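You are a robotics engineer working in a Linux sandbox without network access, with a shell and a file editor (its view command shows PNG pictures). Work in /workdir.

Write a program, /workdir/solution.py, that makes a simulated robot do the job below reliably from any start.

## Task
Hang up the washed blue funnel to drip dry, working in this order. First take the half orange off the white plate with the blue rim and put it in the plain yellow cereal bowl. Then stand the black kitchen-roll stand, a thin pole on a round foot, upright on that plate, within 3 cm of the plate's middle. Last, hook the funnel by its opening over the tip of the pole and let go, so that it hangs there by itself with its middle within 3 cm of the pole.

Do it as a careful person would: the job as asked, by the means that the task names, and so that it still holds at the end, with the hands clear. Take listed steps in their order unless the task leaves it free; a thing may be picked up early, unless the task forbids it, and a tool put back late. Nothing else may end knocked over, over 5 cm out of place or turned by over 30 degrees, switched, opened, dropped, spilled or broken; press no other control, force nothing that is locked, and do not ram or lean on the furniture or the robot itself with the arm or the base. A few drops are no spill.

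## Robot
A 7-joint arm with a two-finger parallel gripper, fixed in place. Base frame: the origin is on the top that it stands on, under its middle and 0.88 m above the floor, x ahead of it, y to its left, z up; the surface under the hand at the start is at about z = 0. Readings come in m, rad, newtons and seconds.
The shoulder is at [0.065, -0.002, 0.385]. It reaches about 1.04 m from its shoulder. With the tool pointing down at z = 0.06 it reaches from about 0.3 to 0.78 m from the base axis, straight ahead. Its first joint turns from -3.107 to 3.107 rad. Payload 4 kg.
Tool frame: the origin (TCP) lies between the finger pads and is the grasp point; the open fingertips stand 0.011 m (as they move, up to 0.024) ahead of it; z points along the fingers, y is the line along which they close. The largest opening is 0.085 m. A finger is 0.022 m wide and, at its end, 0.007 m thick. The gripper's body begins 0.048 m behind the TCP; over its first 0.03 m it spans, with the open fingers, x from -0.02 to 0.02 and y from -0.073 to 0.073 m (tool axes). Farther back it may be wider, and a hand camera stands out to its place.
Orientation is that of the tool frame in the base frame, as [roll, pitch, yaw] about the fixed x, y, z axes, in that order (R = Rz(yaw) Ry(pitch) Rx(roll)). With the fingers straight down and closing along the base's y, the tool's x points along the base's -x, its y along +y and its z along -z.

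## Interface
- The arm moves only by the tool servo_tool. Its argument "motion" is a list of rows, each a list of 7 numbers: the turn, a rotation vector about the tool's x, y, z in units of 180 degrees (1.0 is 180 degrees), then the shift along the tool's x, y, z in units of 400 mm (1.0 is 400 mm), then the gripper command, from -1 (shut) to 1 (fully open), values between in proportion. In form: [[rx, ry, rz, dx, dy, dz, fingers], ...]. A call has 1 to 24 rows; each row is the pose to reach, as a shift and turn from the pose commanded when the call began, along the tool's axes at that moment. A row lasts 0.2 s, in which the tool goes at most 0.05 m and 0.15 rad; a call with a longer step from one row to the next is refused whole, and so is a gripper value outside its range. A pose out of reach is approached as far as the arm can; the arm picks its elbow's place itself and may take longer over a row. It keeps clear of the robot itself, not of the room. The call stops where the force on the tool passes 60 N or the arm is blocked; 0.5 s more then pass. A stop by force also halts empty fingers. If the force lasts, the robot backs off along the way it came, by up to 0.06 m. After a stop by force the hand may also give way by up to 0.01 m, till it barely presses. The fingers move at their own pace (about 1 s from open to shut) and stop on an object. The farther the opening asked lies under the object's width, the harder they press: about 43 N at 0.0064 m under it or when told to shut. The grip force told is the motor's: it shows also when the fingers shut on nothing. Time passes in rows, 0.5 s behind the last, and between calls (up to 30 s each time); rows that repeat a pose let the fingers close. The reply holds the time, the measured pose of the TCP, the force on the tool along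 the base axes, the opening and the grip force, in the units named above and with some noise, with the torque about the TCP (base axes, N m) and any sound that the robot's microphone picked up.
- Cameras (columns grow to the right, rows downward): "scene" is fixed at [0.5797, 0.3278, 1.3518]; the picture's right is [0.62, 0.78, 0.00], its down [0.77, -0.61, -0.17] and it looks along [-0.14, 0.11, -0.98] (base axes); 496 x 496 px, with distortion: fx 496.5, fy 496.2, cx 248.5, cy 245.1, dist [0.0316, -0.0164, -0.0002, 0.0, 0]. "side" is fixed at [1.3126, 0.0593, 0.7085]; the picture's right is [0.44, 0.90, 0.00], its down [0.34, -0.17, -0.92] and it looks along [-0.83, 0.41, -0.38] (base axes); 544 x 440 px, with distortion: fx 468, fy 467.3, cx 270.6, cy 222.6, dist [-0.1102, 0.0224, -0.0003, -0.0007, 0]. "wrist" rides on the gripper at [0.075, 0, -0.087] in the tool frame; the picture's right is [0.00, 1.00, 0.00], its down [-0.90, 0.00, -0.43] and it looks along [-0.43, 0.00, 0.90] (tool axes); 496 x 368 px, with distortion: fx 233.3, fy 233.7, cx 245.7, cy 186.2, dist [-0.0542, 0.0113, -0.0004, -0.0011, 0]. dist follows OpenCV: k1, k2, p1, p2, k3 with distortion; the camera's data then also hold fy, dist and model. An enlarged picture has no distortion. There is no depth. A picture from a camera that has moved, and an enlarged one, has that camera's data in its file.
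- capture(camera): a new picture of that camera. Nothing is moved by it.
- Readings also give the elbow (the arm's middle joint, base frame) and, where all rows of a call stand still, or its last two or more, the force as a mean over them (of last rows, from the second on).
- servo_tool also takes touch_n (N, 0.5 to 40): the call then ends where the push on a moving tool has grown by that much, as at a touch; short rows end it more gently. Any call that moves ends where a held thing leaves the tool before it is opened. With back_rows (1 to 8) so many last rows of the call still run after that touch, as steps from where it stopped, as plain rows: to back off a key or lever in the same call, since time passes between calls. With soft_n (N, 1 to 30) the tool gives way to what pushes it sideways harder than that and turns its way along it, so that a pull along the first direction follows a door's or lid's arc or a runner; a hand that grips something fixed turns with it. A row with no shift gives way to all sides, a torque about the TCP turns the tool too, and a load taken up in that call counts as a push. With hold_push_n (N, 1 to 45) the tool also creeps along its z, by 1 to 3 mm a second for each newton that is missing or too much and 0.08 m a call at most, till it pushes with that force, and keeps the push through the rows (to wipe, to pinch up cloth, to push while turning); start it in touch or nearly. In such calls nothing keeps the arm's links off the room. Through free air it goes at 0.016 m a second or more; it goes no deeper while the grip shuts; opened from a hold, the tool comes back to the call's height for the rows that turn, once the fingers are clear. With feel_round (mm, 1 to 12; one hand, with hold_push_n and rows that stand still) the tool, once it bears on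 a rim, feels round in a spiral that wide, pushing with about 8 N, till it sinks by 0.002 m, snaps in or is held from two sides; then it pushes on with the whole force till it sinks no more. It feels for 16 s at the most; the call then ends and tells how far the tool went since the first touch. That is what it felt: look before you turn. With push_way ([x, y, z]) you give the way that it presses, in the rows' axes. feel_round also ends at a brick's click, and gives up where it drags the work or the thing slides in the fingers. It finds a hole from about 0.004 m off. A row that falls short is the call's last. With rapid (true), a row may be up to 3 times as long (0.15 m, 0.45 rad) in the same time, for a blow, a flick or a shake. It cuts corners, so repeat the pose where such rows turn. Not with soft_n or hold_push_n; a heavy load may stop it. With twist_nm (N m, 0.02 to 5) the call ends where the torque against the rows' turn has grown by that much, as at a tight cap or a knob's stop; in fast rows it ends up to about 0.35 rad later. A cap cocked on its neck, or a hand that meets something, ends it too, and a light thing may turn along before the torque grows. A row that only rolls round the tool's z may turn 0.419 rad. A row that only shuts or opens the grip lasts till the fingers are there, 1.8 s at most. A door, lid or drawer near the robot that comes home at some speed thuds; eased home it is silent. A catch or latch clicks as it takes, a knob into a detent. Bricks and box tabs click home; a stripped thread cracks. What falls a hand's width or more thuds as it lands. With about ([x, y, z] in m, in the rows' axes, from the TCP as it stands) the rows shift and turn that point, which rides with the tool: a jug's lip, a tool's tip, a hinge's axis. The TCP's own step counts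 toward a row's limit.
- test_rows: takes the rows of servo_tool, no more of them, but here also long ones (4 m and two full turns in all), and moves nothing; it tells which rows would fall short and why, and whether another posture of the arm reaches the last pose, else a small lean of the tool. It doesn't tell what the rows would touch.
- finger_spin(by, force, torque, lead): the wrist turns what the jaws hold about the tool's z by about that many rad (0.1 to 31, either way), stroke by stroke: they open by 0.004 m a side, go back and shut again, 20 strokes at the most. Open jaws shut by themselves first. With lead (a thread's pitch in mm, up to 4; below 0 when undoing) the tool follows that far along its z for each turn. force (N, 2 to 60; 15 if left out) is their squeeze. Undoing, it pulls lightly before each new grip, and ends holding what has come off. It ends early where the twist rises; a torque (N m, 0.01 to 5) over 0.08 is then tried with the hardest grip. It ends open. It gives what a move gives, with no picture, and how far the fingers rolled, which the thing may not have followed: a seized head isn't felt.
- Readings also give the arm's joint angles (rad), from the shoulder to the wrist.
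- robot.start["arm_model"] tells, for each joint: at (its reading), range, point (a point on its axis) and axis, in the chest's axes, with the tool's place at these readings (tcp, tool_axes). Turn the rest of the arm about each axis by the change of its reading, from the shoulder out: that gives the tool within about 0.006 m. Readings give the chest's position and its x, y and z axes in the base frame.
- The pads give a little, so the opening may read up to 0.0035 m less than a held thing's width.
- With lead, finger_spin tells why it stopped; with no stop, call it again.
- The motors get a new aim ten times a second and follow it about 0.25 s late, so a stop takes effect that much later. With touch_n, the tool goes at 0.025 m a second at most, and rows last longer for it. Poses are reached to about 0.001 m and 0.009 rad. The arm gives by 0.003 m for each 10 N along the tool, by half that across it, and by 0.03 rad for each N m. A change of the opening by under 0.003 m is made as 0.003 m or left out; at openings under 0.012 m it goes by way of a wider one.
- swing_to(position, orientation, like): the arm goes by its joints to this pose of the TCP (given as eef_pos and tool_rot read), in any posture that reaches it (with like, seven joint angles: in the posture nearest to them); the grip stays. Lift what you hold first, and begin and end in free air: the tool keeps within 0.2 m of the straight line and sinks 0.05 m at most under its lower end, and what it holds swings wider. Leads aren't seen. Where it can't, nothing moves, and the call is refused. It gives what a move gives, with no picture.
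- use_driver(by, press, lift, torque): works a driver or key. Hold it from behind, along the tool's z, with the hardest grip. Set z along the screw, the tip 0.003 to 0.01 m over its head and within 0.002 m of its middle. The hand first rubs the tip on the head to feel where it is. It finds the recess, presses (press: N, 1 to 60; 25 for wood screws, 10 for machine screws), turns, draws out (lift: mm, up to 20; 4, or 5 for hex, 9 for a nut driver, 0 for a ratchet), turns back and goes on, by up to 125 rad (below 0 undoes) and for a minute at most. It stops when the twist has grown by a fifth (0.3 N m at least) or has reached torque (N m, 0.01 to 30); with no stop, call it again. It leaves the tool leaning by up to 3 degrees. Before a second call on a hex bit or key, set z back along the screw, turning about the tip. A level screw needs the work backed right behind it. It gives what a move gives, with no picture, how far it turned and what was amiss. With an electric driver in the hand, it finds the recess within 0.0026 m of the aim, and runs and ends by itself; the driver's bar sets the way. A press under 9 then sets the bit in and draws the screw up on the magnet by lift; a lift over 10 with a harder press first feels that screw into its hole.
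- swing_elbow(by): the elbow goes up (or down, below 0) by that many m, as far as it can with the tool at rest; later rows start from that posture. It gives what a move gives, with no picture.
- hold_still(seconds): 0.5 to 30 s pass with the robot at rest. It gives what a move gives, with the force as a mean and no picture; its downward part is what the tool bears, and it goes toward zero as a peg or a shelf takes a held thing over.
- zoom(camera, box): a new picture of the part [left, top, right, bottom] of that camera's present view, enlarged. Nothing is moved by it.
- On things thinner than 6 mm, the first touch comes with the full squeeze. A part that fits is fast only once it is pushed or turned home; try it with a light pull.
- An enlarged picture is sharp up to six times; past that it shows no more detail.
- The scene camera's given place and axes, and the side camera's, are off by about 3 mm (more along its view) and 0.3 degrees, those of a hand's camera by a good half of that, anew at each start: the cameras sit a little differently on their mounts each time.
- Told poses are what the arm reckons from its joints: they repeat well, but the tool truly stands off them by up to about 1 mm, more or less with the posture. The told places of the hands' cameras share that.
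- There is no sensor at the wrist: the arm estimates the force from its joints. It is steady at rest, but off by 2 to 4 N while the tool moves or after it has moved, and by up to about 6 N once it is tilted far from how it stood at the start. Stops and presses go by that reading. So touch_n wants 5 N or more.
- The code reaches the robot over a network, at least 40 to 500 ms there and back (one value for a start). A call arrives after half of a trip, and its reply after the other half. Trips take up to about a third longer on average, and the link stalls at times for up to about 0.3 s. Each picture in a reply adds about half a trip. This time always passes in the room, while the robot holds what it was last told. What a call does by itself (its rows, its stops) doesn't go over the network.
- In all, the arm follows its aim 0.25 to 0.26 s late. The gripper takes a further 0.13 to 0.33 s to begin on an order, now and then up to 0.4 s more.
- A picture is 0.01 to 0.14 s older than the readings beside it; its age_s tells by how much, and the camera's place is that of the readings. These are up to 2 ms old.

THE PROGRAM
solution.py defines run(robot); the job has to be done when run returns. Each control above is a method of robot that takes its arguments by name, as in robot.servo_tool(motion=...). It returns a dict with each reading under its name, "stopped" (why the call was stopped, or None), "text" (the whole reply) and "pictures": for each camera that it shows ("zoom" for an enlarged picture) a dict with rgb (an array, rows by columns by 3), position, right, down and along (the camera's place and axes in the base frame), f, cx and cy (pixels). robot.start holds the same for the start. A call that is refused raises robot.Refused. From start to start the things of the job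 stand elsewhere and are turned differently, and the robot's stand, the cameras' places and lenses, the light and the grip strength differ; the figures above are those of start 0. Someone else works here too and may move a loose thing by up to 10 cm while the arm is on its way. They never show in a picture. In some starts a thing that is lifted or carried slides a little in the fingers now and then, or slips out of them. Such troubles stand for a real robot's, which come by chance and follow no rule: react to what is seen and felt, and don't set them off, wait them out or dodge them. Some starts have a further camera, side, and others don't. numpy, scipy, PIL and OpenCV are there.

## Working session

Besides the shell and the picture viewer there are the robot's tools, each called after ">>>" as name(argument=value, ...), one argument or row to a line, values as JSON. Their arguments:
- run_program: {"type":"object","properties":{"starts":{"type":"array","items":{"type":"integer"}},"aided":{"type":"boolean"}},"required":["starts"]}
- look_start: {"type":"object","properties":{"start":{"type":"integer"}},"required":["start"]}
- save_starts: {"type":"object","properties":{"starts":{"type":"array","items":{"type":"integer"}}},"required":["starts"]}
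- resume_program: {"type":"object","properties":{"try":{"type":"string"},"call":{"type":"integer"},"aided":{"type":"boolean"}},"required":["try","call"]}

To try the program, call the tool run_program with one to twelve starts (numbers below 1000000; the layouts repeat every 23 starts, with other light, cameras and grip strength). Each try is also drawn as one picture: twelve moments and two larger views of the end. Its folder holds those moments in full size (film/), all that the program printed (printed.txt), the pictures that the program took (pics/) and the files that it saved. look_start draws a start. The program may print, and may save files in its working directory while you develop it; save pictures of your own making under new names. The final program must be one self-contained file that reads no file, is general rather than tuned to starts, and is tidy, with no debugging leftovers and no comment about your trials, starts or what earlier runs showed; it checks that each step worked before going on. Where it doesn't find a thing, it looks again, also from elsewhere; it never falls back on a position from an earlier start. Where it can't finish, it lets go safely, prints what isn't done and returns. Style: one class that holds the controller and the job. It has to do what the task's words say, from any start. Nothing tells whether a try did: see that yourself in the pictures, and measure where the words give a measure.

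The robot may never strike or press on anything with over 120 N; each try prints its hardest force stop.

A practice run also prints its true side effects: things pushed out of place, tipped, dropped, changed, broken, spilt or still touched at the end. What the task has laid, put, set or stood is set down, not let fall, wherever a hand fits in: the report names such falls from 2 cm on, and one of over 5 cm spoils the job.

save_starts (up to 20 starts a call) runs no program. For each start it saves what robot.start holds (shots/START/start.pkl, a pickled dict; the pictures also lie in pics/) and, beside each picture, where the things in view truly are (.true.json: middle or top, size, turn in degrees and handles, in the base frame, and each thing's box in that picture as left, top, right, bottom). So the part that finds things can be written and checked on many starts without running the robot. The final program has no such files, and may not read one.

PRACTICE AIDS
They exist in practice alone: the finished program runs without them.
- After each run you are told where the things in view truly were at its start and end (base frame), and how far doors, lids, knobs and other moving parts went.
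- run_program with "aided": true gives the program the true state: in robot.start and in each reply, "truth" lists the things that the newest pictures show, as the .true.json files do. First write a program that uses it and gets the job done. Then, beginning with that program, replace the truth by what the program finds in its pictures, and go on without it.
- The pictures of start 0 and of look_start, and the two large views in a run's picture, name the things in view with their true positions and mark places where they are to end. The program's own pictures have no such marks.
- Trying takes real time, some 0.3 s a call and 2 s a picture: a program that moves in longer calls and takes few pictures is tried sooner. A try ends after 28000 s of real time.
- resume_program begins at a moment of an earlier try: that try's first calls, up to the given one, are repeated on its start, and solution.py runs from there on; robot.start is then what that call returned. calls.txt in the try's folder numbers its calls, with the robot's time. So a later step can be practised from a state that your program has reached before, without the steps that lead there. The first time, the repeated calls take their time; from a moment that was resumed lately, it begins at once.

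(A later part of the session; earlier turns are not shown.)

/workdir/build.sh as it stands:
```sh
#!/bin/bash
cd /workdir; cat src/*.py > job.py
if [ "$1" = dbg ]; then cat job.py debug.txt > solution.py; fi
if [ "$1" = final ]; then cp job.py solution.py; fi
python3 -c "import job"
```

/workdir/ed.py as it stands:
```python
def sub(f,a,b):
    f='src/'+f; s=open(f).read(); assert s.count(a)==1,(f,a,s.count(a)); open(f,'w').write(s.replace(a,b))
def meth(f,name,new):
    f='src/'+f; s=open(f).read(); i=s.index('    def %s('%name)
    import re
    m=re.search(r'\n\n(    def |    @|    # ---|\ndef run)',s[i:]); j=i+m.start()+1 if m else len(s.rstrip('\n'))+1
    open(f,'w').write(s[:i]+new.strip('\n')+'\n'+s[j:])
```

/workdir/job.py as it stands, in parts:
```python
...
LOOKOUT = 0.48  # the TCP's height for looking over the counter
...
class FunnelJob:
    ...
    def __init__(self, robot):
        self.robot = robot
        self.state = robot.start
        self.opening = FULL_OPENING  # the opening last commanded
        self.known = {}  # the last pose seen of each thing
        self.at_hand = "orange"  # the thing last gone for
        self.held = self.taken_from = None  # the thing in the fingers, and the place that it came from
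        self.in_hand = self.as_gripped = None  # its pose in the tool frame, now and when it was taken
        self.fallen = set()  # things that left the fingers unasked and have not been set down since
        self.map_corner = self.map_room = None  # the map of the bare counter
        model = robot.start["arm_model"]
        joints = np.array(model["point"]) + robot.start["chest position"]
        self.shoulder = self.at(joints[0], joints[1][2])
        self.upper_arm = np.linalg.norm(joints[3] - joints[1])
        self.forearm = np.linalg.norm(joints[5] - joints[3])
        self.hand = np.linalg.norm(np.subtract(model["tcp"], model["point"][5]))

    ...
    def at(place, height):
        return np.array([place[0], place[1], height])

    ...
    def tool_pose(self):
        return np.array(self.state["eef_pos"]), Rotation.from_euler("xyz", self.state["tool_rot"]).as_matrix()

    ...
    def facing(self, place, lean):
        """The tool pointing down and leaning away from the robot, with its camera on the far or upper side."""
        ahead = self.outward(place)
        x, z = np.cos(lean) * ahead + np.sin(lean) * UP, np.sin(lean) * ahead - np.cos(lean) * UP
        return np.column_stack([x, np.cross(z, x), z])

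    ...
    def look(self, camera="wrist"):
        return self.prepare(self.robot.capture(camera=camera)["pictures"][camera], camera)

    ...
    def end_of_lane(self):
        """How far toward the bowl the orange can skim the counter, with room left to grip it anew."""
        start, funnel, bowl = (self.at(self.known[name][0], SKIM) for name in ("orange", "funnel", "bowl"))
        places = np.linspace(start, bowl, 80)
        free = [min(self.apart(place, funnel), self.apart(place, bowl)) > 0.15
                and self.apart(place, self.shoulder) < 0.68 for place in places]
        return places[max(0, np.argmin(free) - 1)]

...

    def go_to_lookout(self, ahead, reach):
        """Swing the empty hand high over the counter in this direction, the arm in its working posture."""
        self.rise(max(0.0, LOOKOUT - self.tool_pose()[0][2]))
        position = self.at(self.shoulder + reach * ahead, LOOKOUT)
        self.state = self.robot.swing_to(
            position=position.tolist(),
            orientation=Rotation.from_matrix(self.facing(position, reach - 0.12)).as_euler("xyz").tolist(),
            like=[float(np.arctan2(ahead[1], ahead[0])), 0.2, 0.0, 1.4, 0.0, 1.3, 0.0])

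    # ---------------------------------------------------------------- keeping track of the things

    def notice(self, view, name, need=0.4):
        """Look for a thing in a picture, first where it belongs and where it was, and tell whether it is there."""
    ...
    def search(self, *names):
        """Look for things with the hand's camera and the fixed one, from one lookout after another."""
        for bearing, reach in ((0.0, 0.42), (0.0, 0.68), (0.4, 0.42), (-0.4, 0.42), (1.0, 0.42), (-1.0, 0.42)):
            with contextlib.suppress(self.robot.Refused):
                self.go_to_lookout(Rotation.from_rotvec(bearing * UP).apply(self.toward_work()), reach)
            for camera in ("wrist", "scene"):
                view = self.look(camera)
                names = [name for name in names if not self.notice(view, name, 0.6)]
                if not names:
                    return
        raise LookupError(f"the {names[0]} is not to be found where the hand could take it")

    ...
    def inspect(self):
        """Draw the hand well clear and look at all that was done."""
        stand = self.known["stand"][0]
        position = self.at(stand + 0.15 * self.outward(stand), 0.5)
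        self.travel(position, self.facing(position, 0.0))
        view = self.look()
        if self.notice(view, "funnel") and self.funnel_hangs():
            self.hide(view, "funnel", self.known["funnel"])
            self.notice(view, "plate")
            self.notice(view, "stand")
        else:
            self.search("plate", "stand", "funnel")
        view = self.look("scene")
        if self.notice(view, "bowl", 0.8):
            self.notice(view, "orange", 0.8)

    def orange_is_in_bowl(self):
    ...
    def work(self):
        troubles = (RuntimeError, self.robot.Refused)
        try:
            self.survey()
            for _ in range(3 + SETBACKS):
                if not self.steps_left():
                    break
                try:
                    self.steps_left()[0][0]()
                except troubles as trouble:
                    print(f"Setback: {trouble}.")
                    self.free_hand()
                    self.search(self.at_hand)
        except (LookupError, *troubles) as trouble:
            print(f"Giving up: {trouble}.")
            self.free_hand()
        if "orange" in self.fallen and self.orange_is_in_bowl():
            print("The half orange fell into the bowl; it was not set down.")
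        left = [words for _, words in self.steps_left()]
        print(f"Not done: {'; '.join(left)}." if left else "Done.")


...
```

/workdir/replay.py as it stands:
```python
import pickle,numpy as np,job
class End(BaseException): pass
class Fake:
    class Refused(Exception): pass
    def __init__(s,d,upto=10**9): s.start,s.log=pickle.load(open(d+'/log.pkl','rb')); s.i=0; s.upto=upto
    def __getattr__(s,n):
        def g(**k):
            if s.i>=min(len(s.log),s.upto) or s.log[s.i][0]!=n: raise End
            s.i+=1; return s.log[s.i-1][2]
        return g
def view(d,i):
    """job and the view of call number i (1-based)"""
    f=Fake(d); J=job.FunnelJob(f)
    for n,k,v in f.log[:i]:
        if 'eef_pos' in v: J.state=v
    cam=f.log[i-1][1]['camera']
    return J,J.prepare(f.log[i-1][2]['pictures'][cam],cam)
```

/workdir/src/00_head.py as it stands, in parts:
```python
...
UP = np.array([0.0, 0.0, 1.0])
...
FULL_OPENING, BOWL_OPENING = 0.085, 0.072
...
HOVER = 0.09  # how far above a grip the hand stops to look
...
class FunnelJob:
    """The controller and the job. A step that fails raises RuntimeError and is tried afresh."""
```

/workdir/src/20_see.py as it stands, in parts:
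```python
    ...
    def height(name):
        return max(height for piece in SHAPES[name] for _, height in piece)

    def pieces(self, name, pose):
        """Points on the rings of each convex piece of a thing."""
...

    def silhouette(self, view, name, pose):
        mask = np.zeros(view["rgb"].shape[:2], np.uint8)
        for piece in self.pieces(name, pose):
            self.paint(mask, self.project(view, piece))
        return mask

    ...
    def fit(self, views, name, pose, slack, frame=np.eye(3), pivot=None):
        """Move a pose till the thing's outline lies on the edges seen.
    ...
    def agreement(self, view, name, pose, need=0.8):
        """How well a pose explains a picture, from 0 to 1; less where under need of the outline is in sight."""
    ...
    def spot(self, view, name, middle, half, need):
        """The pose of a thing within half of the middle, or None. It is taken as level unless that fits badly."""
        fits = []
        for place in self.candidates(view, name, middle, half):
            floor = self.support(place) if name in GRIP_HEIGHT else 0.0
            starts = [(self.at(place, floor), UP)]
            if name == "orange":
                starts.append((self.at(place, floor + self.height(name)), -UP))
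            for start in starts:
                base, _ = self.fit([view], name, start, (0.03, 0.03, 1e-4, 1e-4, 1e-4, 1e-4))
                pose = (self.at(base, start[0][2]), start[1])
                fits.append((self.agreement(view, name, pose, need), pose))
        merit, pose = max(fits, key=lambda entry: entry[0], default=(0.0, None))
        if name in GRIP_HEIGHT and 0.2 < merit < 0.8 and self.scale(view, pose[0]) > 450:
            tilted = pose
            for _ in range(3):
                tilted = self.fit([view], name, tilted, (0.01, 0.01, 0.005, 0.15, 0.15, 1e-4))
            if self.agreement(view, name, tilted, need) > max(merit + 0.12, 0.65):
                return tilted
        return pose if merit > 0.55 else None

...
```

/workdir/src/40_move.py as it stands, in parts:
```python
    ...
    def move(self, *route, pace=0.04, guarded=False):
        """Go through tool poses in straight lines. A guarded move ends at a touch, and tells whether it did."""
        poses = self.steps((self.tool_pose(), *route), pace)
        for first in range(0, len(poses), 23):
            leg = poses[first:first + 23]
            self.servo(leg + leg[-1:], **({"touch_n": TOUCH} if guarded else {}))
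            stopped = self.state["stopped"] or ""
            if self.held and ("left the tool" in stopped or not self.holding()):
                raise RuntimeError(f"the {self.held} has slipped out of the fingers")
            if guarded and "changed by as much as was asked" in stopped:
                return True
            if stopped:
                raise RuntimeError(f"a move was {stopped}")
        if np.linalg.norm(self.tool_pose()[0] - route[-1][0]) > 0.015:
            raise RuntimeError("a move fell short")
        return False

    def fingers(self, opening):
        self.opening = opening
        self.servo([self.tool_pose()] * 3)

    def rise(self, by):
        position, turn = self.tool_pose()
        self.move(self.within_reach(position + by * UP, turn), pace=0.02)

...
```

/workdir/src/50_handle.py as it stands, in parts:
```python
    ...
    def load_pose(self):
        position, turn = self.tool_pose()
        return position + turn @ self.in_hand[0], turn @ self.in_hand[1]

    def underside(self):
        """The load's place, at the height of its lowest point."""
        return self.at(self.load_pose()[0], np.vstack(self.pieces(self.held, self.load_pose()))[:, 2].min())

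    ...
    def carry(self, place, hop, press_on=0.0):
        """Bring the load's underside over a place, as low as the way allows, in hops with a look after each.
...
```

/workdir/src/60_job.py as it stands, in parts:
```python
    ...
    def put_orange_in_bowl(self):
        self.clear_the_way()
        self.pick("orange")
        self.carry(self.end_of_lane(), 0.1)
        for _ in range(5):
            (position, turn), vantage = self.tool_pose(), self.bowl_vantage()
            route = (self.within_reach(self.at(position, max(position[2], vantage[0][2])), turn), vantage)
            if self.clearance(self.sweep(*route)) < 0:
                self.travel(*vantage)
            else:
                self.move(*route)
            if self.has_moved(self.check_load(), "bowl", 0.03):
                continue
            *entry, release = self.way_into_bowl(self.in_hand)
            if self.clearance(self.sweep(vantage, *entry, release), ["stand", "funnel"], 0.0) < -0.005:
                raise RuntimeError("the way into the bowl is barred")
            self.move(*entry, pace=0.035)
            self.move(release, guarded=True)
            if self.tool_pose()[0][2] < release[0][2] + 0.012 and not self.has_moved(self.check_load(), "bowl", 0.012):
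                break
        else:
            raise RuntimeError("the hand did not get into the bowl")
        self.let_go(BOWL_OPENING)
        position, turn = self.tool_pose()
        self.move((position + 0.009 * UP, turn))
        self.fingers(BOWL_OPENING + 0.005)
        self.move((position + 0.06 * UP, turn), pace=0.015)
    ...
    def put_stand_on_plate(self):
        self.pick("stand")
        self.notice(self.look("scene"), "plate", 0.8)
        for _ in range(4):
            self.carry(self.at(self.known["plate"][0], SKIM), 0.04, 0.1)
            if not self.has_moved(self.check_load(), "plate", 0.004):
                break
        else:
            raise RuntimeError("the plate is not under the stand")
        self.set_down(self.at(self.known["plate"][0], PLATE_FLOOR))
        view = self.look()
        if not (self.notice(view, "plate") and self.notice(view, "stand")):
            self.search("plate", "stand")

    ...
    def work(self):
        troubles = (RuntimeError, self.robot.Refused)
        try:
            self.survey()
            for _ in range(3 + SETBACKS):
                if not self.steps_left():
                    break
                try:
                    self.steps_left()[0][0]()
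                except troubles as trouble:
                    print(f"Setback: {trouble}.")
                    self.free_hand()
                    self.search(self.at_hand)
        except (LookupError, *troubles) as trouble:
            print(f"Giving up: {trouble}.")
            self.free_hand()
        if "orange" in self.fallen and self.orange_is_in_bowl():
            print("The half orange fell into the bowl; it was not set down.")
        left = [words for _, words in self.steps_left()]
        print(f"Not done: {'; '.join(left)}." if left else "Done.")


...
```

```bash
cd /workdir && python3 - <<'E'
from ed import *
sub('20_see.py','''            for _ in range(3):
                tilted = self.fit([view], name, tilted, (0.01, 0.01, 0.005, 0.15, 0.15, 1e-4))
''','''            for _ in range(4):
                if tilted[1][2] < 0 and self.lowest(name, tilted) < -0.008:  # a dome cannot sink into the counter
                    tilted = (tilted[0], -tilted[1])
                tilted = self.fit([view], name, tilted, (0.01, 0.01, 0.005, 0.15, 0.15, 1e-4))
''')
sub('20_see.py','''    def silhouette(self''','''    def lowest(self, name, pose):
        return np.vstack(self.pieces(name, pose))[:, 2].min()

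    def silhouette(self''')
sub('50_handle.py','''np.vstack(self.pieces(self.held, self.load_pose()))[:, 2].min())''','''self.lowest(self.held, self.load_pose()))''')
sub('40_move.py','''                raise RuntimeError(f"the {self.held} has slipped out of the fingers")
''','''                self.write_off()
                raise RuntimeError(f"the {self.at_hand} has slipped out of the fingers")
''')
meth('50_handle.py','free_hand','''
    def write_off(self):
        """Note that the load has left the fingers without being set down."""
        self.fallen.add(self.held)
        self.known[self.held] = (self.at(self.load_pose()[0], 0.0), UP)
        self.held = None

    def free_hand(self):
        """Set down what is still held, on a near bare place or else where it was taken, and draw the open hand up."""
        for put_away in (self.set_aside, self.put_back, self.write_off):
            with contextlib.suppress(RuntimeError, self.robot.Refused):
                if self.held:
                    put_away()
        if self.opening < FULL_OPENING:
            self.fingers(FULL_OPENING)
            with contextlib.suppress(RuntimeError):
                self.rise(HOVER)
''')
sub('60_job.py','''        self.carry(self.end_of_lane(), 0.1)
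''','''        self.carry(self.end_of_lane(), 0.1)
        if (self.in_hand[0] + self.height("orange") / 2 * self.in_hand[1])[2] < -0.005:
            raise RuntimeError("the orange sits too deep in the fingers to be set down in the bowl")
''')
sub('60_job.py','release[0][2] + 0.012','release[0][2] + 0.005')
E
./build.sh dbg; cat > t17.py <<'E'
from replay import *; from job import *
for i,k in ((44,.0),(47,0),(60,0),(64,0),(67,0),(70,0)):
    J,v=view('runs/012_start27',i); J.known['plate']=(np.array([.219,.191,0]),UP)
    T=[t for t in J.robot.log[i-1][2]['truth'] if t['name']=='orange half'][0]
    p=J.spot(v,'orange',np.array(T['centre']),.14,.4)
    print(i,T['centre'],T['tilt'],(p[0]+.0175*p[1]).round(4),p[1].round(2),round(J.agreement(v,'orange',p,.4),2))
E
python3 t17.py; grep -n "hang_funnel" -A32 runs/012_start24/trace.txt | grep -v '  true' | cut -c1-150 | tail -5;  grep -v '  true' runs/012_start24/trace.txt | tail -22 | cut -c1-170
```

```text
44 [0.251, 0.229, 0.029] 8 [0.2537 0.2308 0.025 ] [0. 0. 1.] 0.96
47 [0.251, 0.229, 0.029] 8 [0.2534 0.231  0.0303] [-0.1  -0.16  0.98] 1.0
60 [0.266, 0.245, 0.033] 15 [0.2685 0.2468 0.0345] [-0.17 -0.24  0.96] 1.0
64 [0.285, 0.271, 0.029] 22 [0.2897 0.2716 0.0303] [0.29 0.25 0.92] 1.0
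67 [0.285, 0.271, 0.029] 22 [0.2862 0.2694 0.0306] [0.09 0.12 0.99] 1.0
70 [0.285, 0.271, 0.029] 22 [0.2886 0.2688 0.0309] [0.24 0.08 0.97] 1.0
311-  #92 t156.2 move (([0.563  0.5083 0.191 ],z[ 0.01  0.01 -1.  ]))  -> False [0.5631, 0.5086, 0.1912] w 0.0853 F [0.2, -0.2, 0.0]
312-  #93 t158.1 move (([0.5307 0.4323 0.191 ],z[ 0.  0. -1.]))  -> False [0.531, 0.4326, 0.1906] w 0.0853 F [0.1, 0.8, 0.1]
318-  #94 t158.1 notice (view,funnel)  -> True ([0.5297 0.4306 0.    ],[0. 0. 1.])
319-  #95 t160.2 move (([0.5297 0.4306 0.171 ],z[ 0.  0. -1.]))  -> False [0.5298, 0.4302, 0.1707] w 0.0853 F [0.2, 0.0, -0.8]
320-  #96 t164.2 move (([0.5297 0.4306 0.101 ],z[ 0.  0. -1.])) {'guarded': True} -> False [0.5297, 0.4309, 0.1008] w 0.0853 F [-0.4, 0.5, 1.2]
 > carry ([0.3747 0.3112 0.026 ],0.1500)
  #100 t170.1 move (([0.5293 0.4303 0.1312],z[ 0.01  0.01 -1.  ])) {'pace': 0.02} -> False [0.5292, 0.43, 0.1309] w 0.0183 F [0.8, -0.3, -2.1]
  #101 t170.1 check_load ()  -> view ([-0.001  -0.0009  0.1048],[ 9.6e-03  3.0e-04 -1.0e+00]) slide 0.0005 ([0.5286 0.4306 0.0261],[4.e-04 4.e-04 1.e+00])
  #102 t173.6 move (([0.4107 0.338  0.1308],z[ 0.01  0.01 -1.  ])) {'pace': 0.02} -> False [0.4112, 0.3377, 0.1309] w 0.0183 F [0.4, 1.4, -0.7]
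  #103 t173.6 check_load ()  -> view ([-0.0011 -0.0009  0.1053],[ 8.9e-03 -7.0e-04 -1.0e+00]) slide 0.0003 ([0.4104 0.3379 0.0256],[-3.e-04  3.e-03  1.e+00])
  #104 t176.2 move (([0.3755 0.3106 0.1313],z[ 0.01  0.01 -1.  ])) {'pace': 0.02} -> False [0.3754, 0.31, 0.1312] w 0.0183 F [1.2, 0.6, -0.4]
  #105 t176.2 check_load ()  -> view ([-0.0009 -0.0011  0.105 ],[ 0.0058  0.0011 -1.    ]) slide 0.0006 ([0.375  0.3109 0.0262],[-0.0048 -0.0039  1.    ])
 #106 t180.9 move (([0.3742 0.3103 0.4375],z[ 0. -0. -1.]))  -> False [0.3743, 0.3099, 0.4376] w 0.0183 F [-0.5, -0.1, -1.5]
 #107 t180.9 check_load ()  -> view ([-0.0024 -0.0013  0.1052],[ 0.006  0.003 -1.   ]) slide 0.0014 ([0.3736 0.3116 0.3324],[0.0011 0.0026 1.    ])
 #107 t180.9 notice (view,stand)  -> True ([0.2194 0.1912 0.0075],[0. 0. 1.])
 #108 t185.2 move (([0.22   0.1893 0.3717],z[ 0.   -0.01 -1.  ])) {'pace': 0.03} -> False [0.2198, 0.1904, 0.3708] w 0.0183 F [-0.9, 1.2, 1.2]
 > set_down ([0.2194 0.1912 0.2415])
  #109 t187.7 move (([0.22   0.1893 0.3317],z[ 0.   -0.01 -1.  ])) {'guarded': True} -> True [0.2202, 0.1903, 0.3452] w 0.0183 F [-0.2, 0.5, 1.8]
  #110 t190.2 fingers (0.0850)  -> None [0.2206, 0.1898, 0.345] w 0.0853 F [0.4, -0.4, 0.1]
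  #111 t192.4 move (([0.2206 0.1898 0.435 ],z[ 0.   -0.01 -1.  ])) {'pace': 0.02} -> False [0.2195, 0.1896, 0.4345] w 0.0853 F [0.3, 0.1, -1.6]
 > inspect ()
  #112 t196.5 move (([0.3154 0.3064 0.5   ],z[ 0.  0. -1.]))  -> False [0.3162, 0.3067, 0.5002] w 0.0853 F [-0.9, -1.2, 0.1]
  #113 t196.5 notice (view,funnel)  -> True ([0.2144 0.194  0.239 ],[ 0.0672 -0.0704  0.9952])
  #113 t196.5 notice (view,plate)  -> True ([0.2185 0.1898 0.    ],[0. 0. 1.])
  #113 t196.5 notice (view,stand)  -> True ([0.2178 0.1889 0.0075],[0. 0. 1.])
  #114 t196.5 notice (view,bowl,0.8000)  -> True ([0.6457 0.734  0.    ],[0. 0. 1.])
  #114 t196.5 notice (view,orange,0.8000)  -> True ([0.6457 0.734  0.005 ],[0. 0. 1.])
```

```bash
cd /workdir && sed -n 104,110p runs/012_start24/calls.txt | cut -c1-150; cat > solution.py <<'E'
import numpy as np
def run(robot):
    r=robot.servo_tool(motion=[[0,0,0,0,0,0,1]]*4)
    robot.hold_still(seconds=3)
    print([(t['name'],t['centre'],t['tilt']) for t in robot.capture(camera='wrist')['truth'] if t['name']=='funnel'])
E
```

```text
104 176.2 s servo_tool
105 176.6 s capture
106 180.9 s servo_tool
107 181.3 s capture
108 185.2 s servo_tool
109 187.7 s servo_tool
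110 190.2 s servo_tool
```

>>> resume_program(
  try="012_start24",
  call=107,
  aided=true,
)

```text
start 24: the program ran to its end; ended at 189 s after 3 calls; force stops 0; side effects: funnel was dropped, not set down; picture: runs/013_start24/film.png
truly, at the start (base frame, m): orange half middle [0.219, 0.191, 0.025], turned -135.0 degrees; bowl middle [0.648, 0.733, 0.031], turned 60.0 degrees; roll stand middle [0.356, 0.343, 0.15], turned -114.0 degrees; side plate middle [0.219, 0.191, 0.008], turned -135.0 degrees; funnel middle [0.559, 0.502, 0.063], turned -135.0 degrees
truly, at the end (base frame, m): orange half middle [0.649, 0.734, 0.026], turned -143.0 degrees; bowl middle [0.648, 0.733, 0.031], turned 60.0 degrees; roll stand middle [0.219, 0.191, 0.159], turned -113.0 degrees; side plate middle [0.219, 0.191, 0.008], turned -135.0 degrees; funnel middle [0.368, 0.315, 0.063], turned 144.0 degrees; moka pot lid middle [0.701, 0.321, 0.169], turned to -0.0 degrees (shut 0.0, open 105.0); mug middle [0.462, 0.161, 0.045], turned -155.0 degrees
truly, parts that move: moka pot lid turns from 0 (shut) to 105 (open) degrees: -0 at the start, -0 to -0 on the way, -0 at the end; kitchen scale tare button slides from 0 (shut) to 2 (open) mm: -0 at the start, -0 to -0 on the way, -0 at the end; kettle lid turns from 0 (shut) to 82 (open) degrees: -0 at the start, -0 to -0 on the way, -0 at the end; microwave power dial turns from 0 (shut) to 270 (open) degrees: 270 at the start, 270 to 270 on the way, 270 at the end; microwave timer dial turns from 0 (shut) to 300 (open) degrees: -0 at the start, -0 to -0 on the way, -0 at the end
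[('funnel', [0.368, 0.315, 0.063], 0)]
```

```bash
cd /workdir && cat > solution.py <<'E'
import numpy as np
def run(robot):
    K=2
    r=robot.servo_tool(motion=[[0,0,0,0,min(.028*(k+1),.196)/.4,0,1 if k>=K else -1] for k in range(9)])
    robot.hold_still(seconds=3)
    print([(t['name'],t['centre'],t['tilt']) for t in robot.capture(camera='wrist')['truth'] if t['name']=='funnel'])
E
```

```text
(no output)
```

>>> resume_program(
  try="012_start24",
  call=107,
  aided=true,
)

```text
start 24: the program ran to its end; ended at 189 s after 3 calls; force stops 0; side effects: funnel was dropped, not set down; picture: runs/014_start24/film.png
truly, at the start (base frame, m): orange half middle [0.219, 0.191, 0.025], turned -135.0 degrees; bowl middle [0.648, 0.733, 0.031], turned 60.0 degrees; roll stand middle [0.356, 0.343, 0.15], turned -114.0 degrees; side plate middle [0.219, 0.191, 0.008], turned -135.0 degrees; funnel middle [0.559, 0.502, 0.063], turned -135.0 degrees
truly, at the end (base frame, m): orange half middle [0.649, 0.734, 0.026], turned -143.0 degrees; bowl middle [0.648, 0.733, 0.031], turned 60.0 degrees; roll stand middle [0.219, 0.191, 0.159], turned -113.0 degrees; side plate middle [0.219, 0.191, 0.008], turned -135.0 degrees; funnel middle [0.334, 0.251, 0.072], turned 163.0 degrees; kitchen scale tare button middle [0.25, 0.026, 0.019], slid to -0.0 (shut 0.0, open 0.002)
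truly, parts that move: moka pot lid turns from 0 (shut) to 105 (open) degrees: -0 at the start, -0 to -0 on the way, -0 at the end; kitchen scale tare button slides from 0 (shut) to 2 (open) mm: -0 at the start, -0 to -0 on the way, -0 at the end
[('funnel', [0.334, 0.251, 0.072], 9)]
```

```bash
cd /workdir && sed -i 's/K=2/K=4/' solution.py
```

```text
(no output)
```

>>> resume_program(
  try="012_start24",
  call=107,
  aided=true,
)

```text
start 24: the program ran to its end; ended at 189 s after 3 calls; force stops 0; side effects: none; picture: runs/015_start24/film.png
truly, at the start (base frame, m): orange half middle [0.219, 0.191, 0.025], turned -135.0 degrees; bowl middle [0.648, 0.733, 0.031], turned 60.0 degrees; roll stand middle [0.356, 0.343, 0.15], turned -114.0 degrees; side plate middle [0.219, 0.191, 0.008], turned -135.0 degrees; funnel middle [0.559, 0.502, 0.063], turned -135.0 degrees
truly, at the end (base frame, m): orange half middle [0.649, 0.734, 0.026], turned -143.0 degrees; bowl middle [0.648, 0.733, 0.031], turned 60.0 degrees; roll stand middle [0.219, 0.191, 0.159], turned -113.0 degrees; side plate middle [0.219, 0.191, 0.008], turned -135.0 degrees; funnel middle [0.235, 0.19, 0.309], turned 109.0 degrees; kitchen scale tare button middle [0.25, 0.026, 0.019], slid to -0.0 (shut 0.0, open 0.002)
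truly, parts that move: moka pot lid turns from 0 (shut) to 105 (open) degrees: -0 at the start, -0 to -0 on the way, -0 at the end; kitchen scale tare button slides from 0 (shut) to 2 (open) mm: -0 at the start, -0 to -0 on the way, -0 at the end
[('funnel', [0.235, 0.19, 0.309], 47)]
```

```bash
cd /workdir && sed -i 's/K=4/K=0/' solution.py
```

```text
(no output)
```

>>> resume_program(
  try="012_start24",
  call=107,
  aided=true,
)

```text
start 24: the program ran to its end; ended at 189 s after 3 calls; force stops 0; side effects: funnel was dropped, not set down; picture: runs/016_start24/film.png
truly, at the start (base frame, m): orange half middle [0.219, 0.191, 0.025], turned -135.0 degrees; bowl middle [0.648, 0.733, 0.031], turned 60.0 degrees; roll stand middle [0.356, 0.343, 0.15], turned -114.0 degrees; side plate middle [0.219, 0.191, 0.008], turned -135.0 degrees; funnel middle [0.559, 0.502, 0.063], turned -135.0 degrees
truly, at the end (base frame, m): orange half middle [0.649, 0.734, 0.026], turned -143.0 degrees; bowl middle [0.648, 0.733, 0.031], turned 60.0 degrees; roll stand middle [0.219, 0.191, 0.159], turned -113.0 degrees; side plate middle [0.219, 0.191, 0.008], turned -135.0 degrees; funnel middle [0.324, 0.275, 0.031], turned 102.0 degrees; kitchen scale tare button middle [0.25, 0.026, 0.019], slid to -0.0 (shut 0.0, open 0.002)
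truly, parts that move: moka pot lid turns from 0 (shut) to 105 (open) degrees: -0 at the start, -0 to -0 on the way, -0 at the end; kitchen scale tare button slides from 0 (shut) to 2 (open) mm: -0 at the start, -0 to -0 on the way, -0 at the end
[('funnel', [0.324, 0.275, 0.031], 107)]
```

View /workdir/runs/016_start24/film.png

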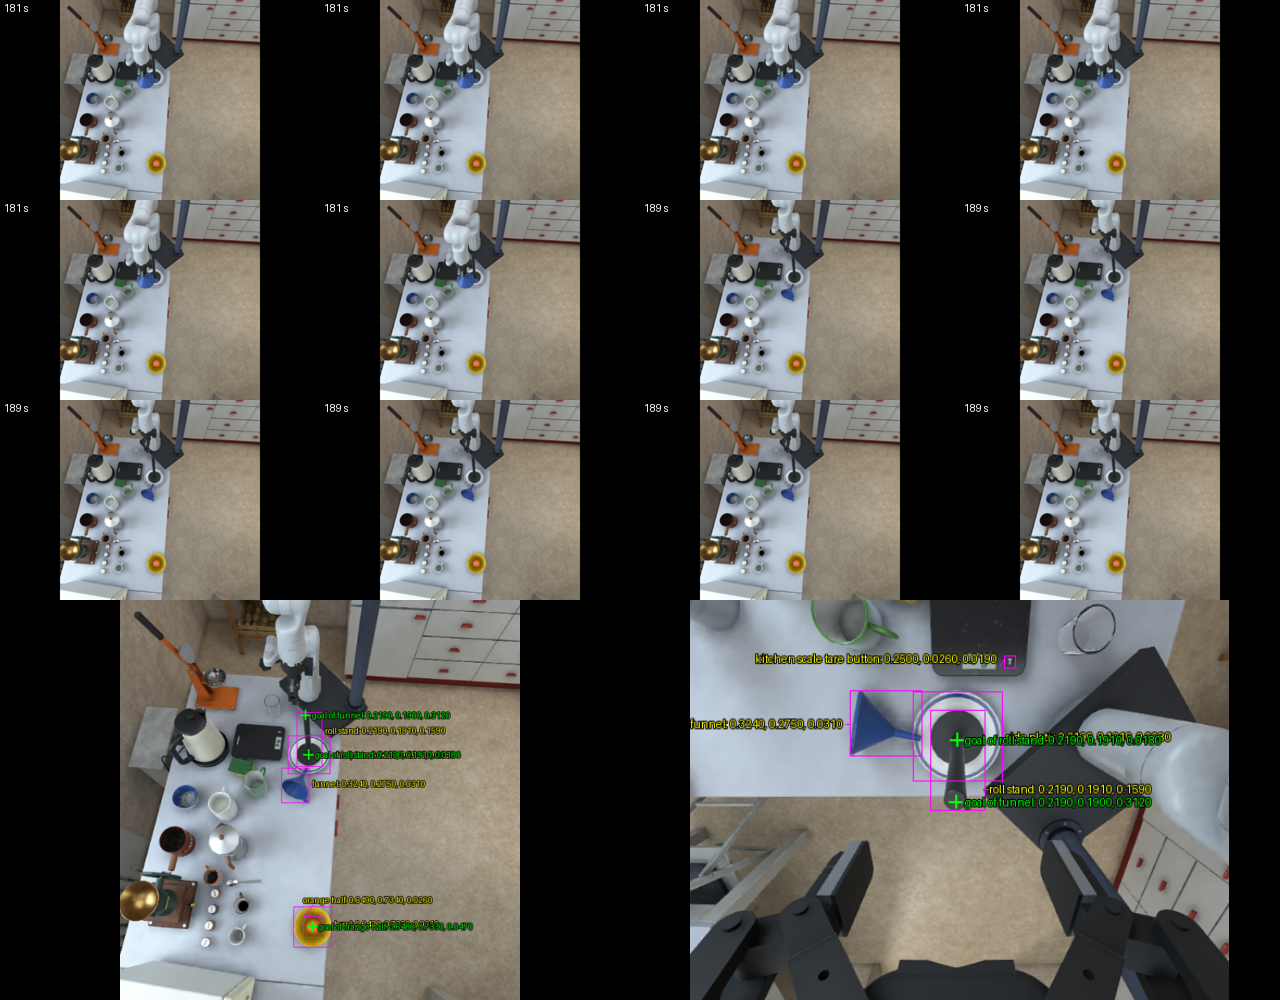

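```bash
cd /workdir && cat > inject.txt <<'E'


import random, os
_rng = random.Random(os.urandom(8))
_todo = {'orange': _rng.choice([3, 5, 6, 7, 8, 9]), 'funnel': _rng.choice([0, 1, 2, 3, 4, 5])}
_servo = FunnelJob.servo
def _drop(self, poses, **o):
    n = self.held
    high = n == 'orange' and poses[-1][0][2] > .17 and len(poses) > 8 or n == 'funnel' and self.tool_pose()[0][2] > .4 and len(poses) > 8
    if high and n in _todo:
        k = _todo.pop(n); print('INJECT', n, k, 'of', len(poses)); print('INJECT', n, k, file=_F)
        poses = poses[:k + 4]
        position, turn = self.tool_pose()
        rows = [[*Rotation.from_matrix(turn.T @ p[1]).as_rotvec() / np.pi, *turn.T @ (p[0] - position) / 0.4, -1 if i < k else (.85 if n == 'orange' else -.2)] for i, p in enumerate(poses)]
        self.state = self.robot.servo_tool(motion=np.array(rows).tolist())
        return _servo(self, [self.tool_pose()] * 3)
    _servo(self, poses, **o)
FunnelJob.servo = _drop
E
./build.sh dbg; cat inject.txt >> solution.py
```

```text
(no output)
```

>>> run_program(
  starts=[26,28,29,32,34,36,38,39],
  aided=true,
)

```text
start 26: the program ran to its end; ended at 245 s after 145 calls; force stops 0; side effects: funnel was dropped, not set down; orange half was dropped, not set down; orange half was let fall 2 cm into its place; picture: runs/017_start26/film.png
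truly, at the start (base frame, m): orange half middle [0.219, 0.191, 0.025], turned -135.0 degrees; bowl middle [0.634, 0.708, 0.031], turned -1.0 degrees; roll stand middle [0.378, 0.29, 0.15], turned 65.0 degrees; side plate middle [0.219, 0.191, 0.008], turned -135.0 degrees; funnel middle [0.559, 0.502, 0.063], turned -135.0 degrees
truly, at the end (base frame, m): orange half middle [0.634, 0.709, 0.026], turned 175.0 degrees; bowl middle [0.634, 0.708, 0.031], turned -1.0 degrees; roll stand middle [0.219, 0.191, 0.159], turned 73.0 degrees; side plate middle [0.219, 0.191, 0.008], turned -135.0 degrees; funnel middle [0.226, 0.198, 0.305], turned 48.0 degrees
truly, parts that move: moka pot lid turns from 0 (shut) to 105 (open) degrees: -0 at the start, -0 to -0 on the way, -0 at the end; kitchen scale tare button slides from 0 (shut) to 2 (open) mm: -0 at the start, -0 to -0 on the way, -0 at the end; kettle lid turns from 0 (shut) to 82 (open) degrees: -0 at the start, -0 to -0 on the way, -0 at the end; microwave power dial turns from 0 (shut) to 270 (open) degrees: 270 at the start, 270 to 270 on the way, 270 at the end; microwave timer dial turns from 0 (shut) to 300 (open) degrees: -0 at the start, -0 to -0 on the way, -0 at the end
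INJECT orange 9 of 10
Setback: the orange has slipped out of the fingers.
INJECT funnel 2 of 13
Setback: the funnel has slipped out of the fingers.
Done.

start 28: the program ran to its end; ended at 233 s after 182 calls; force stops 0; side effects: orange half was dropped, not set down; funnel was dropped, not set down; orange half was let fall 3 cm into its place; picture: runs/017_start28/film.png
truly, at the start (base frame, m): orange half middle [0.219, 0.191, 0.025], turned -135.0 degrees; bowl middle [0.744, 0.683, 0.031], turned 177.0 degrees; roll stand middle [0.384, 0.441, 0.15], turned 134.0 degrees; side plate middle [0.219, 0.191, 0.008], turned -135.0 degrees; funnel middle [0.559, 0.502, 0.063], turned -135.0 degrees; kettle lid middle [0.537, -0.116, 0.215], turned to -0.0 degrees (shut 0.0, open 82.0)
truly, at the end (base frame, m): orange half middle [0.746, 0.676, 0.023], turned 53.0 degrees; bowl middle [0.744, 0.683, 0.031], turned 177.0 degrees; roll stand middle [0.219, 0.192, 0.159], turned 131.0 degrees; side plate middle [0.219, 0.191, 0.008], turned -135.0 degrees; funnel middle [0.202, 0.278, 0.032], turned 112.0 degrees; kettle lid middle [0.537, -0.116, 0.215], turned to -0.0 degrees (shut 0.0, open 82.0); citrus press lever middle [0.41, -0.367, 0.305], turned to 112.0 degrees (shut 0.0, open 112.0); kettle middle [0.565, -0.11, 0.114], turned 15.0 degrees
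truly, parts that move: kettle lid turns from 0 (shut) to 82 (open) degrees: -0 at the start, -0 to -0 on the way, -0 at the end; moka pot lid turns from 0 (shut) to 105 (open) degrees: -0 at the start, -0 to -0 on the way, -0 at the end; coffee mill crank turns from 0 (shut) to 360 (open) degrees: 0 at the start, 0 to 0 on the way, 0 at the end; kitchen scale tare button slides from 0 (shut) to 2 (open) mm: -0 at the start, -0 to -0 on the way, -0 at the end; microwave power dial turns from 0 (shut) to 270 (open) degrees: 270 at the start, 270 to 270 on the way, 270 at the end; microwave timer dial turns from 0 (shut) to 300 (open) degrees: -0 at the start, -0 to -0 on the way, -0 at the end; citrus press lever turns from 0 (shut) to 112 (open) degrees: 112 at the start, 112 to 112 on the way, 112 at the end
INJECT orange 5 of 12
Setback: the orange has slipped out of the fingers.
INJECT funnel 1 of 13
Setback: the funnel has slipped out of the fingers.
Giving up: the funnel is not to be found where the hand could take it.
Not done: the funnel is not hung on the pole.

start 29: the program ran to its end; ended at 255 s after 179 calls; force stops 0; side effects: none; picture: runs/017_start29/film.png
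truly, at the start (base frame, m): orange half middle [0.219, 0.191, 0.025], turned -135.0 degrees; bowl middle [0.742, 0.648, 0.031], turned 138.0 degrees; roll stand middle [0.352, 0.308, 0.15], turned -60.0 degrees; side plate middle [0.219, 0.191, 0.008], turned -135.0 degrees; funnel middle [0.559, 0.502, 0.063], turned -135.0 degrees
truly, at the end (base frame, m): orange half middle [0.743, 0.649, 0.026], turned -148.0 degrees; bowl middle [0.742, 0.648, 0.031], turned 138.0 degrees; roll stand middle [0.219, 0.191, 0.159], turned -52.0 degrees; side plate middle [0.219, 0.191, 0.008], turned -135.0 degrees; funnel middle [0.224, 0.225, 0.298], turned 154.0 degrees; kettle lid middle [0.537, -0.116, 0.215], turned to -0.0 degrees (shut 0.0, open 82.0); citrus press lever middle [0.41, -0.367, 0.305], turned to 112.0 degrees (shut 0.0, open 112.0); kettle middle [0.565, -0.11, 0.114], turned 15.0 degrees
truly, parts that move: moka pot lid turns from 0 (shut) to 105 (open) degrees: -0 at the start, -0 to -0 on the way, -0 at the end; kitchen scale tare button slides from 0 (shut) to 2 (open) mm: -0 at the start, -0 to -0 on the way, -0 at the end; kettle lid turns from 0 (shut) to 82 (open) degrees: -0 at the start, -0 to -0 on the way, -0 at the end; coffee mill crank turns from 0 (shut) to 360 (open) degrees: 0 at the start, 0 to 0 on the way, 0 at the end; microwave timer dial turns from 0 (shut) to 300 (open) degrees: -0 at the start, -0 to -0 on the way, -0 at the end; citrus press lever turns from 0 (shut) to 112 (open) degrees: 112 at the start, 112 to 112 on the way, 112 at the end
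INJECT orange 6 of 11
Setback: the orange has slipped out of the fingers.
INJECT funnel 4 of 13
Setback: the funnel has slipped out of the fingers.
Giving up: the funnel is not to be found where the hand could take it.
Not done: the funnel is not hung on the pole.

start 32: the program ran to its end; ended at 244 s after 173 calls; force stops 0; side effects: orange half was dropped, not set down; funnel was dropped, not set down; picture: runs/017_start32/film.png
truly, at the start (base frame, m): orange half middle [0.219, 0.191, 0.025], turned -135.0 degrees; bowl middle [0.668, 0.754, 0.031], turned -42.0 degrees; roll stand middle [0.363, 0.45, 0.15], turned 39.0 degrees; side plate middle [0.219, 0.191, 0.008], turned -135.0 degrees; funnel middle [0.559, 0.502, 0.063], turned -135.0 degrees
truly, at the end (base frame, m): orange half middle [0.669, 0.755, 0.026], turned -146.0 degrees; bowl middle [0.668, 0.755, 0.031], turned -42.0 degrees; roll stand middle [0.22, 0.191, 0.158], turned 36.0 degrees; side plate middle [0.219, 0.191, 0.008], turned -135.0 degrees; funnel middle [0.223, 0.201, 0.305], turned 65.0 degrees
truly, parts that move: moka pot lid turns from 0 (shut) to 105 (open) degrees: -0 at the start, -0 to -0 on the way, -0 at the end; coffee mill crank turns from 0 (shut) to 360 (open) degrees: 0 at the start, 0 to 0 on the way, 0 at the end; kitchen scale tare button slides from 0 (shut) to 2 (open) mm: -0 at the start, -0 to -0 on the way, -0 at the end; microwave timer dial turns from 0 (shut) to 300 (open) degrees: -0 at the start, -0 to -0 on the way, -0 at the end; kettle lid turns from 0 (shut) to 82 (open) degrees: -0 at the start, -0 to -0 on the way, -0 at the end
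INJECT orange 5 of 11
Setback: the orange has slipped out of the fingers.
INJECT funnel 4 of 13
Setback: the funnel has slipped out of the fingers.
Done.

start 34: the program ran to its end; ended at 222 s after 149 calls; force stops 0; side effects: none; picture: runs/017_start34/film.png
truly, at the start (base frame, m): orange half middle [0.219, 0.191, 0.025], turned -135.0 degrees; bowl middle [0.625, 0.693, 0.031], turned -2.0 degrees; roll stand middle [0.317, 0.357, 0.15], turned 154.0 degrees; side plate middle [0.219, 0.191, 0.008], turned -135.0 degrees; funnel middle [0.559, 0.502, 0.063], turned -135.0 degrees
truly, at the end (base frame, m): orange half middle [0.625, 0.694, 0.026], turned -141.0 degrees; bowl middle [0.625, 0.693, 0.031], turned -2.0 degrees; roll stand middle [0.219, 0.191, 0.158], turned 150.0 degrees; side plate middle [0.219, 0.191, 0.008], turned -135.0 degrees; funnel middle [0.225, 0.2, 0.305], turned 57.0 degrees
truly, parts that move: moka pot lid turns from 0 (shut) to 105 (open) degrees: -0 at the start, -0 to -0 on the way, -0 at the end; kitchen scale tare button slides from 0 (shut) to 2 (open) mm: -0 at the start, -0 to -0 on the way, -0 at the end; kettle lid turns from 0 (shut) to 82 (open) degrees: -0 at the start, -0 to -0 on the way, -0 at the end; microwave timer dial turns from 0 (shut) to 300 (open) degrees: -0 at the start, -0 to -0 on the way, -0 at the end; microwave power dial turns from 0 (shut) to 270 (open) degrees: 270 at the start, 270 to 270 on the way, 270 at the end
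INJECT orange 3 of 12
Setback: the orange has slipped out of the fingers.
INJECT funnel 3 of 13
Setback: the funnel has slipped out of the fingers.
Done.

start 36: the program ran to its end; ended at 264 s after 185 calls; force stops 0; side effects: none; picture: runs/017_start36/film.png
truly, at the start (base frame, m): orange half middle [0.219, 0.191, 0.025], turned -135.0 degrees; bowl middle [0.728, 0.665, 0.031], turned 150.0 degrees; roll stand middle [0.351, 0.342, 0.15], turned -7.0 degrees; side plate middle [0.219, 0.191, 0.008], turned -135.0 degrees; funnel middle [0.559, 0.502, 0.063], turned -135.0 degrees
truly, at the end (base frame, m): orange half middle [0.729, 0.666, 0.026], turned -98.0 degrees; bowl middle [0.728, 0.665, 0.031], turned 150.0 degrees; roll stand middle [0.219, 0.191, 0.159], turned -6.0 degrees; side plate middle [0.219, 0.191, 0.008], turned -135.0 degrees; funnel middle [0.224, 0.199, 0.305], turned 57.0 degrees
truly, parts that move: moka pot lid turns from 0 (shut) to 105 (open) degrees: -0 at the start, -0 to -0 on the way, -0 at the end; kitchen scale tare button slides from 0 (shut) to 2 (open) mm: -0 at the start, -0 to -0 on the way, -0 at the end; kettle lid turns from 0 (shut) to 82 (open) degrees: -0 at the start, -0 to -0 on the way, -0 at the end; microwave power dial turns from 0 (shut) to 270 (open) degrees: 270 at the start, 270 to 270 on the way, 270 at the end; microwave timer dial turns from 0 (shut) to 300 (open) degrees: -0 at the start, -0 to -0 on the way, -0 at the end
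INJECT orange 6 of 11
Setback: the orange has slipped out of the fingers.
INJECT funnel 4 of 13
Setback: the funnel has slipped out of the fingers.
Done.

start 38: the program ran to its end; ended at 281 s after 198 calls; force stops 0; side effects: funnel was dropped, not set down; orange half was dropped, not set down; orange half was let fall 2 cm into its place; picture: runs/017_start38/film.png
truly, at the start (base frame, m): orange half middle [0.219, 0.191, 0.025], turned -135.0 degrees; bowl middle [0.751, 0.686, 0.031], turned -44.0 degrees; roll stand middle [0.333, 0.402, 0.15], turned -86.0 degrees; side plate middle [0.219, 0.191, 0.008], turned -135.0 degrees; funnel middle [0.559, 0.502, 0.063], turned -135.0 degrees
truly, at the end (base frame, m): orange half middle [0.751, 0.686, 0.026], turned -144.0 degrees; bowl middle [0.751, 0.686, 0.031], turned -44.0 degrees; roll stand middle [0.219, 0.191, 0.159], turned -96.0 degrees; side plate middle [0.219, 0.191, 0.008], turned -135.0 degrees; funnel middle [0.228, 0.197, 0.305], turned 33.0 degrees
truly, parts that move: moka pot lid turns from 0 (shut) to 105 (open) degrees: -0 at the start, -0 to -0 on the way, -0 at the end; kitchen scale tare button slides from 0 (shut) to 2 (open) mm: -0 at the start, -0 to -0 on the way, -0 at the end; kettle lid turns from 0 (shut) to 82 (open) degrees: -0 at the start, -0 to -0 on the way, -0 at the end; coffee mill crank turns from 0 (shut) to 360 (open) degrees: 0 at the start, 0 to 0 on the way, 0 at the end; microwave timer dial turns from 0 (shut) to 300 (open) degrees: -0 at the start, -0 to -0 on the way, -0 at the end
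Setback: the stand has slid in the fingers.
INJECT orange 9 of 12
Setback: the orange has slipped out of the fingers.
INJECT funnel 3 of 13
Setback: the funnel has slipped out of the fingers.
Setback: the funnel has slid in the fingers.
Done.

start 39: the program ran to its end; ended at 308 s after 224 calls; force stops 0; side effects: funnel was dropped, not set down; picture: runs/017_start39/film.png
truly, at the start (base frame, m): orange half middle [0.219, 0.191, 0.025], turned -135.0 degrees; bowl middle [0.732, 0.685, 0.031], turned -174.0 degrees; roll stand middle [0.477, 0.37, 0.15], turned -117.0 degrees; side plate middle [0.219, 0.191, 0.008], turned -135.0 degrees; funnel middle [0.559, 0.502, 0.063], turned -135.0 degrees
truly, at the end (base frame, m): orange half middle [0.73, 0.683, 0.026], turned -146.0 degrees; bowl middle [0.73, 0.684, 0.031], turned -175.0 degrees; roll stand middle [0.22, 0.191, 0.159], turned -110.0 degrees; side plate middle [0.219, 0.191, 0.008], turned -135.0 degrees; funnel middle [0.363, 0.344, 0.025], turned 113.0 degrees; kettle lid middle [0.537, -0.116, 0.215], turned to -0.0 degrees (shut 0.0, open 82.0); citrus press lever middle [0.41, -0.367, 0.305], turned to 112.0 degrees (shut 0.0, open 112.0); kettle middle [0.565, -0.11, 0.114], turned 15.0 degrees
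truly, parts that move: moka pot lid turns from 0 (shut) to 105 (open) degrees: -0 at the start, -0 to -0 on the way, -0 at the end; coffee mill crank turns from 0 (shut) to 360 (open) degrees: 0 at the start, 0 to 0 on the way, 0 at the end; kettle lid turns from 0 (shut) to 82 (open) degrees: -0 at the start, -0 to -0 on the way, -0 at the end; kitchen scale tare button slides from 0 (shut) to 2 (open) mm: -0 at the start, -0 to -0 on the way, -0 at the end; microwave power dial turns from 0 (shut) to 270 (open) degrees: 270 at the start, 270 to 270 on the way, 270 at the end; microwave timer dial turns from 0 (shut) to 300 (open) degrees: -0 at the start, -0 to -0 on the way, -0 at the end; citrus press lever turns from 0 (shut) to 112 (open) degrees: 112 at the start, 112 to 112 on the way, 112 at the end
Setback: the stand has slid in the fingers.
INJECT orange 9 of 11
Setback: the orange has slipped out of the fingers.
INJECT funnel 0 of 13
Setback: the funnel has slipped out of the fingers.
Giving up: the funnel is not to be found where the hand could take it.
Not done: the funnel is not hung on the pole.
```

```bash
cd /workdir && python3 - <<'E'
from ed import *
meth('40_move.py','go_to_lookout','''
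    def go_to_lookout(self, ahead, reach):
        """Swing the empty hand high over the counter in this direction, into the arm's working posture, if it can."""
        position = self.at(self.shoulder + reach * ahead, LOOKOUT)
        with contextlib.suppress(*self.troubles):
            self.rise(max(0.0, LOOKOUT - self.tool_pose()[0][2]))
            self.state = self.robot.swing_to(
                position=position.tolist(),
                orientation=Rotation.from_matrix(self.facing(position, reach - 0.12)).as_euler("xyz").tolist(),
                like=[float(np.arctan2(ahead[1], ahead[0])), 0.2, 0.0, 1.4, 0.0, 1.3, 0.0])
''')
sub('50_handle.py','''            with contextlib.suppress(self.robot.Refused):
                self.go_to_lookout(''','''            self.go_to_lookout(''')
sub('50_handle.py','contextlib.suppress(RuntimeError, self.robot.Refused)','contextlib.suppress(*self.troubles)')
sub('50_handle.py','contextlib.suppress(RuntimeError)','contextlib.suppress(*self.troubles)')
sub('10_body.py','''        self.state = robot.start
''','''        self.troubles = (RuntimeError, robot.Refused)
        self.state = robot.start
''')
sub('60_job.py','''        troubles = (RuntimeError, self.robot.Refused)
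''','')
sub('60_job.py','except troubles as','except self.troubles as')
sub('60_job.py','except (LookupError, *troubles) as','except Exception as')
sub('60_job.py','''        view = self.look("scene")
        if self.notice(view, "bowl", 0.8):
            self.notice(view, "orange", 0.8)
''','')
sub('60_job.py','look at all that was done','look at the plate, the stand and the funnel')
E
./build.sh dbg; awk 'length>120{print FILENAME": "FNR": "length}' src/*.py; for w in $(grep -o 'def [a-z_]*' job.py | cut -c5-) $(grep -oE '\b[A-Z][A-Z_]{2,}\b' job.py | sort -u); do c=$(grep -cw $w job.py); [ $c -lt 2 ] && echo "once: $w"; done
```

```text
src/10_body.py: 89: 121
src/20_see.py: 198: 122
once: __init__
once: run
once: INTER_LINEAR
once: MORPH_CLOSE
once: MORPH_OPEN
```

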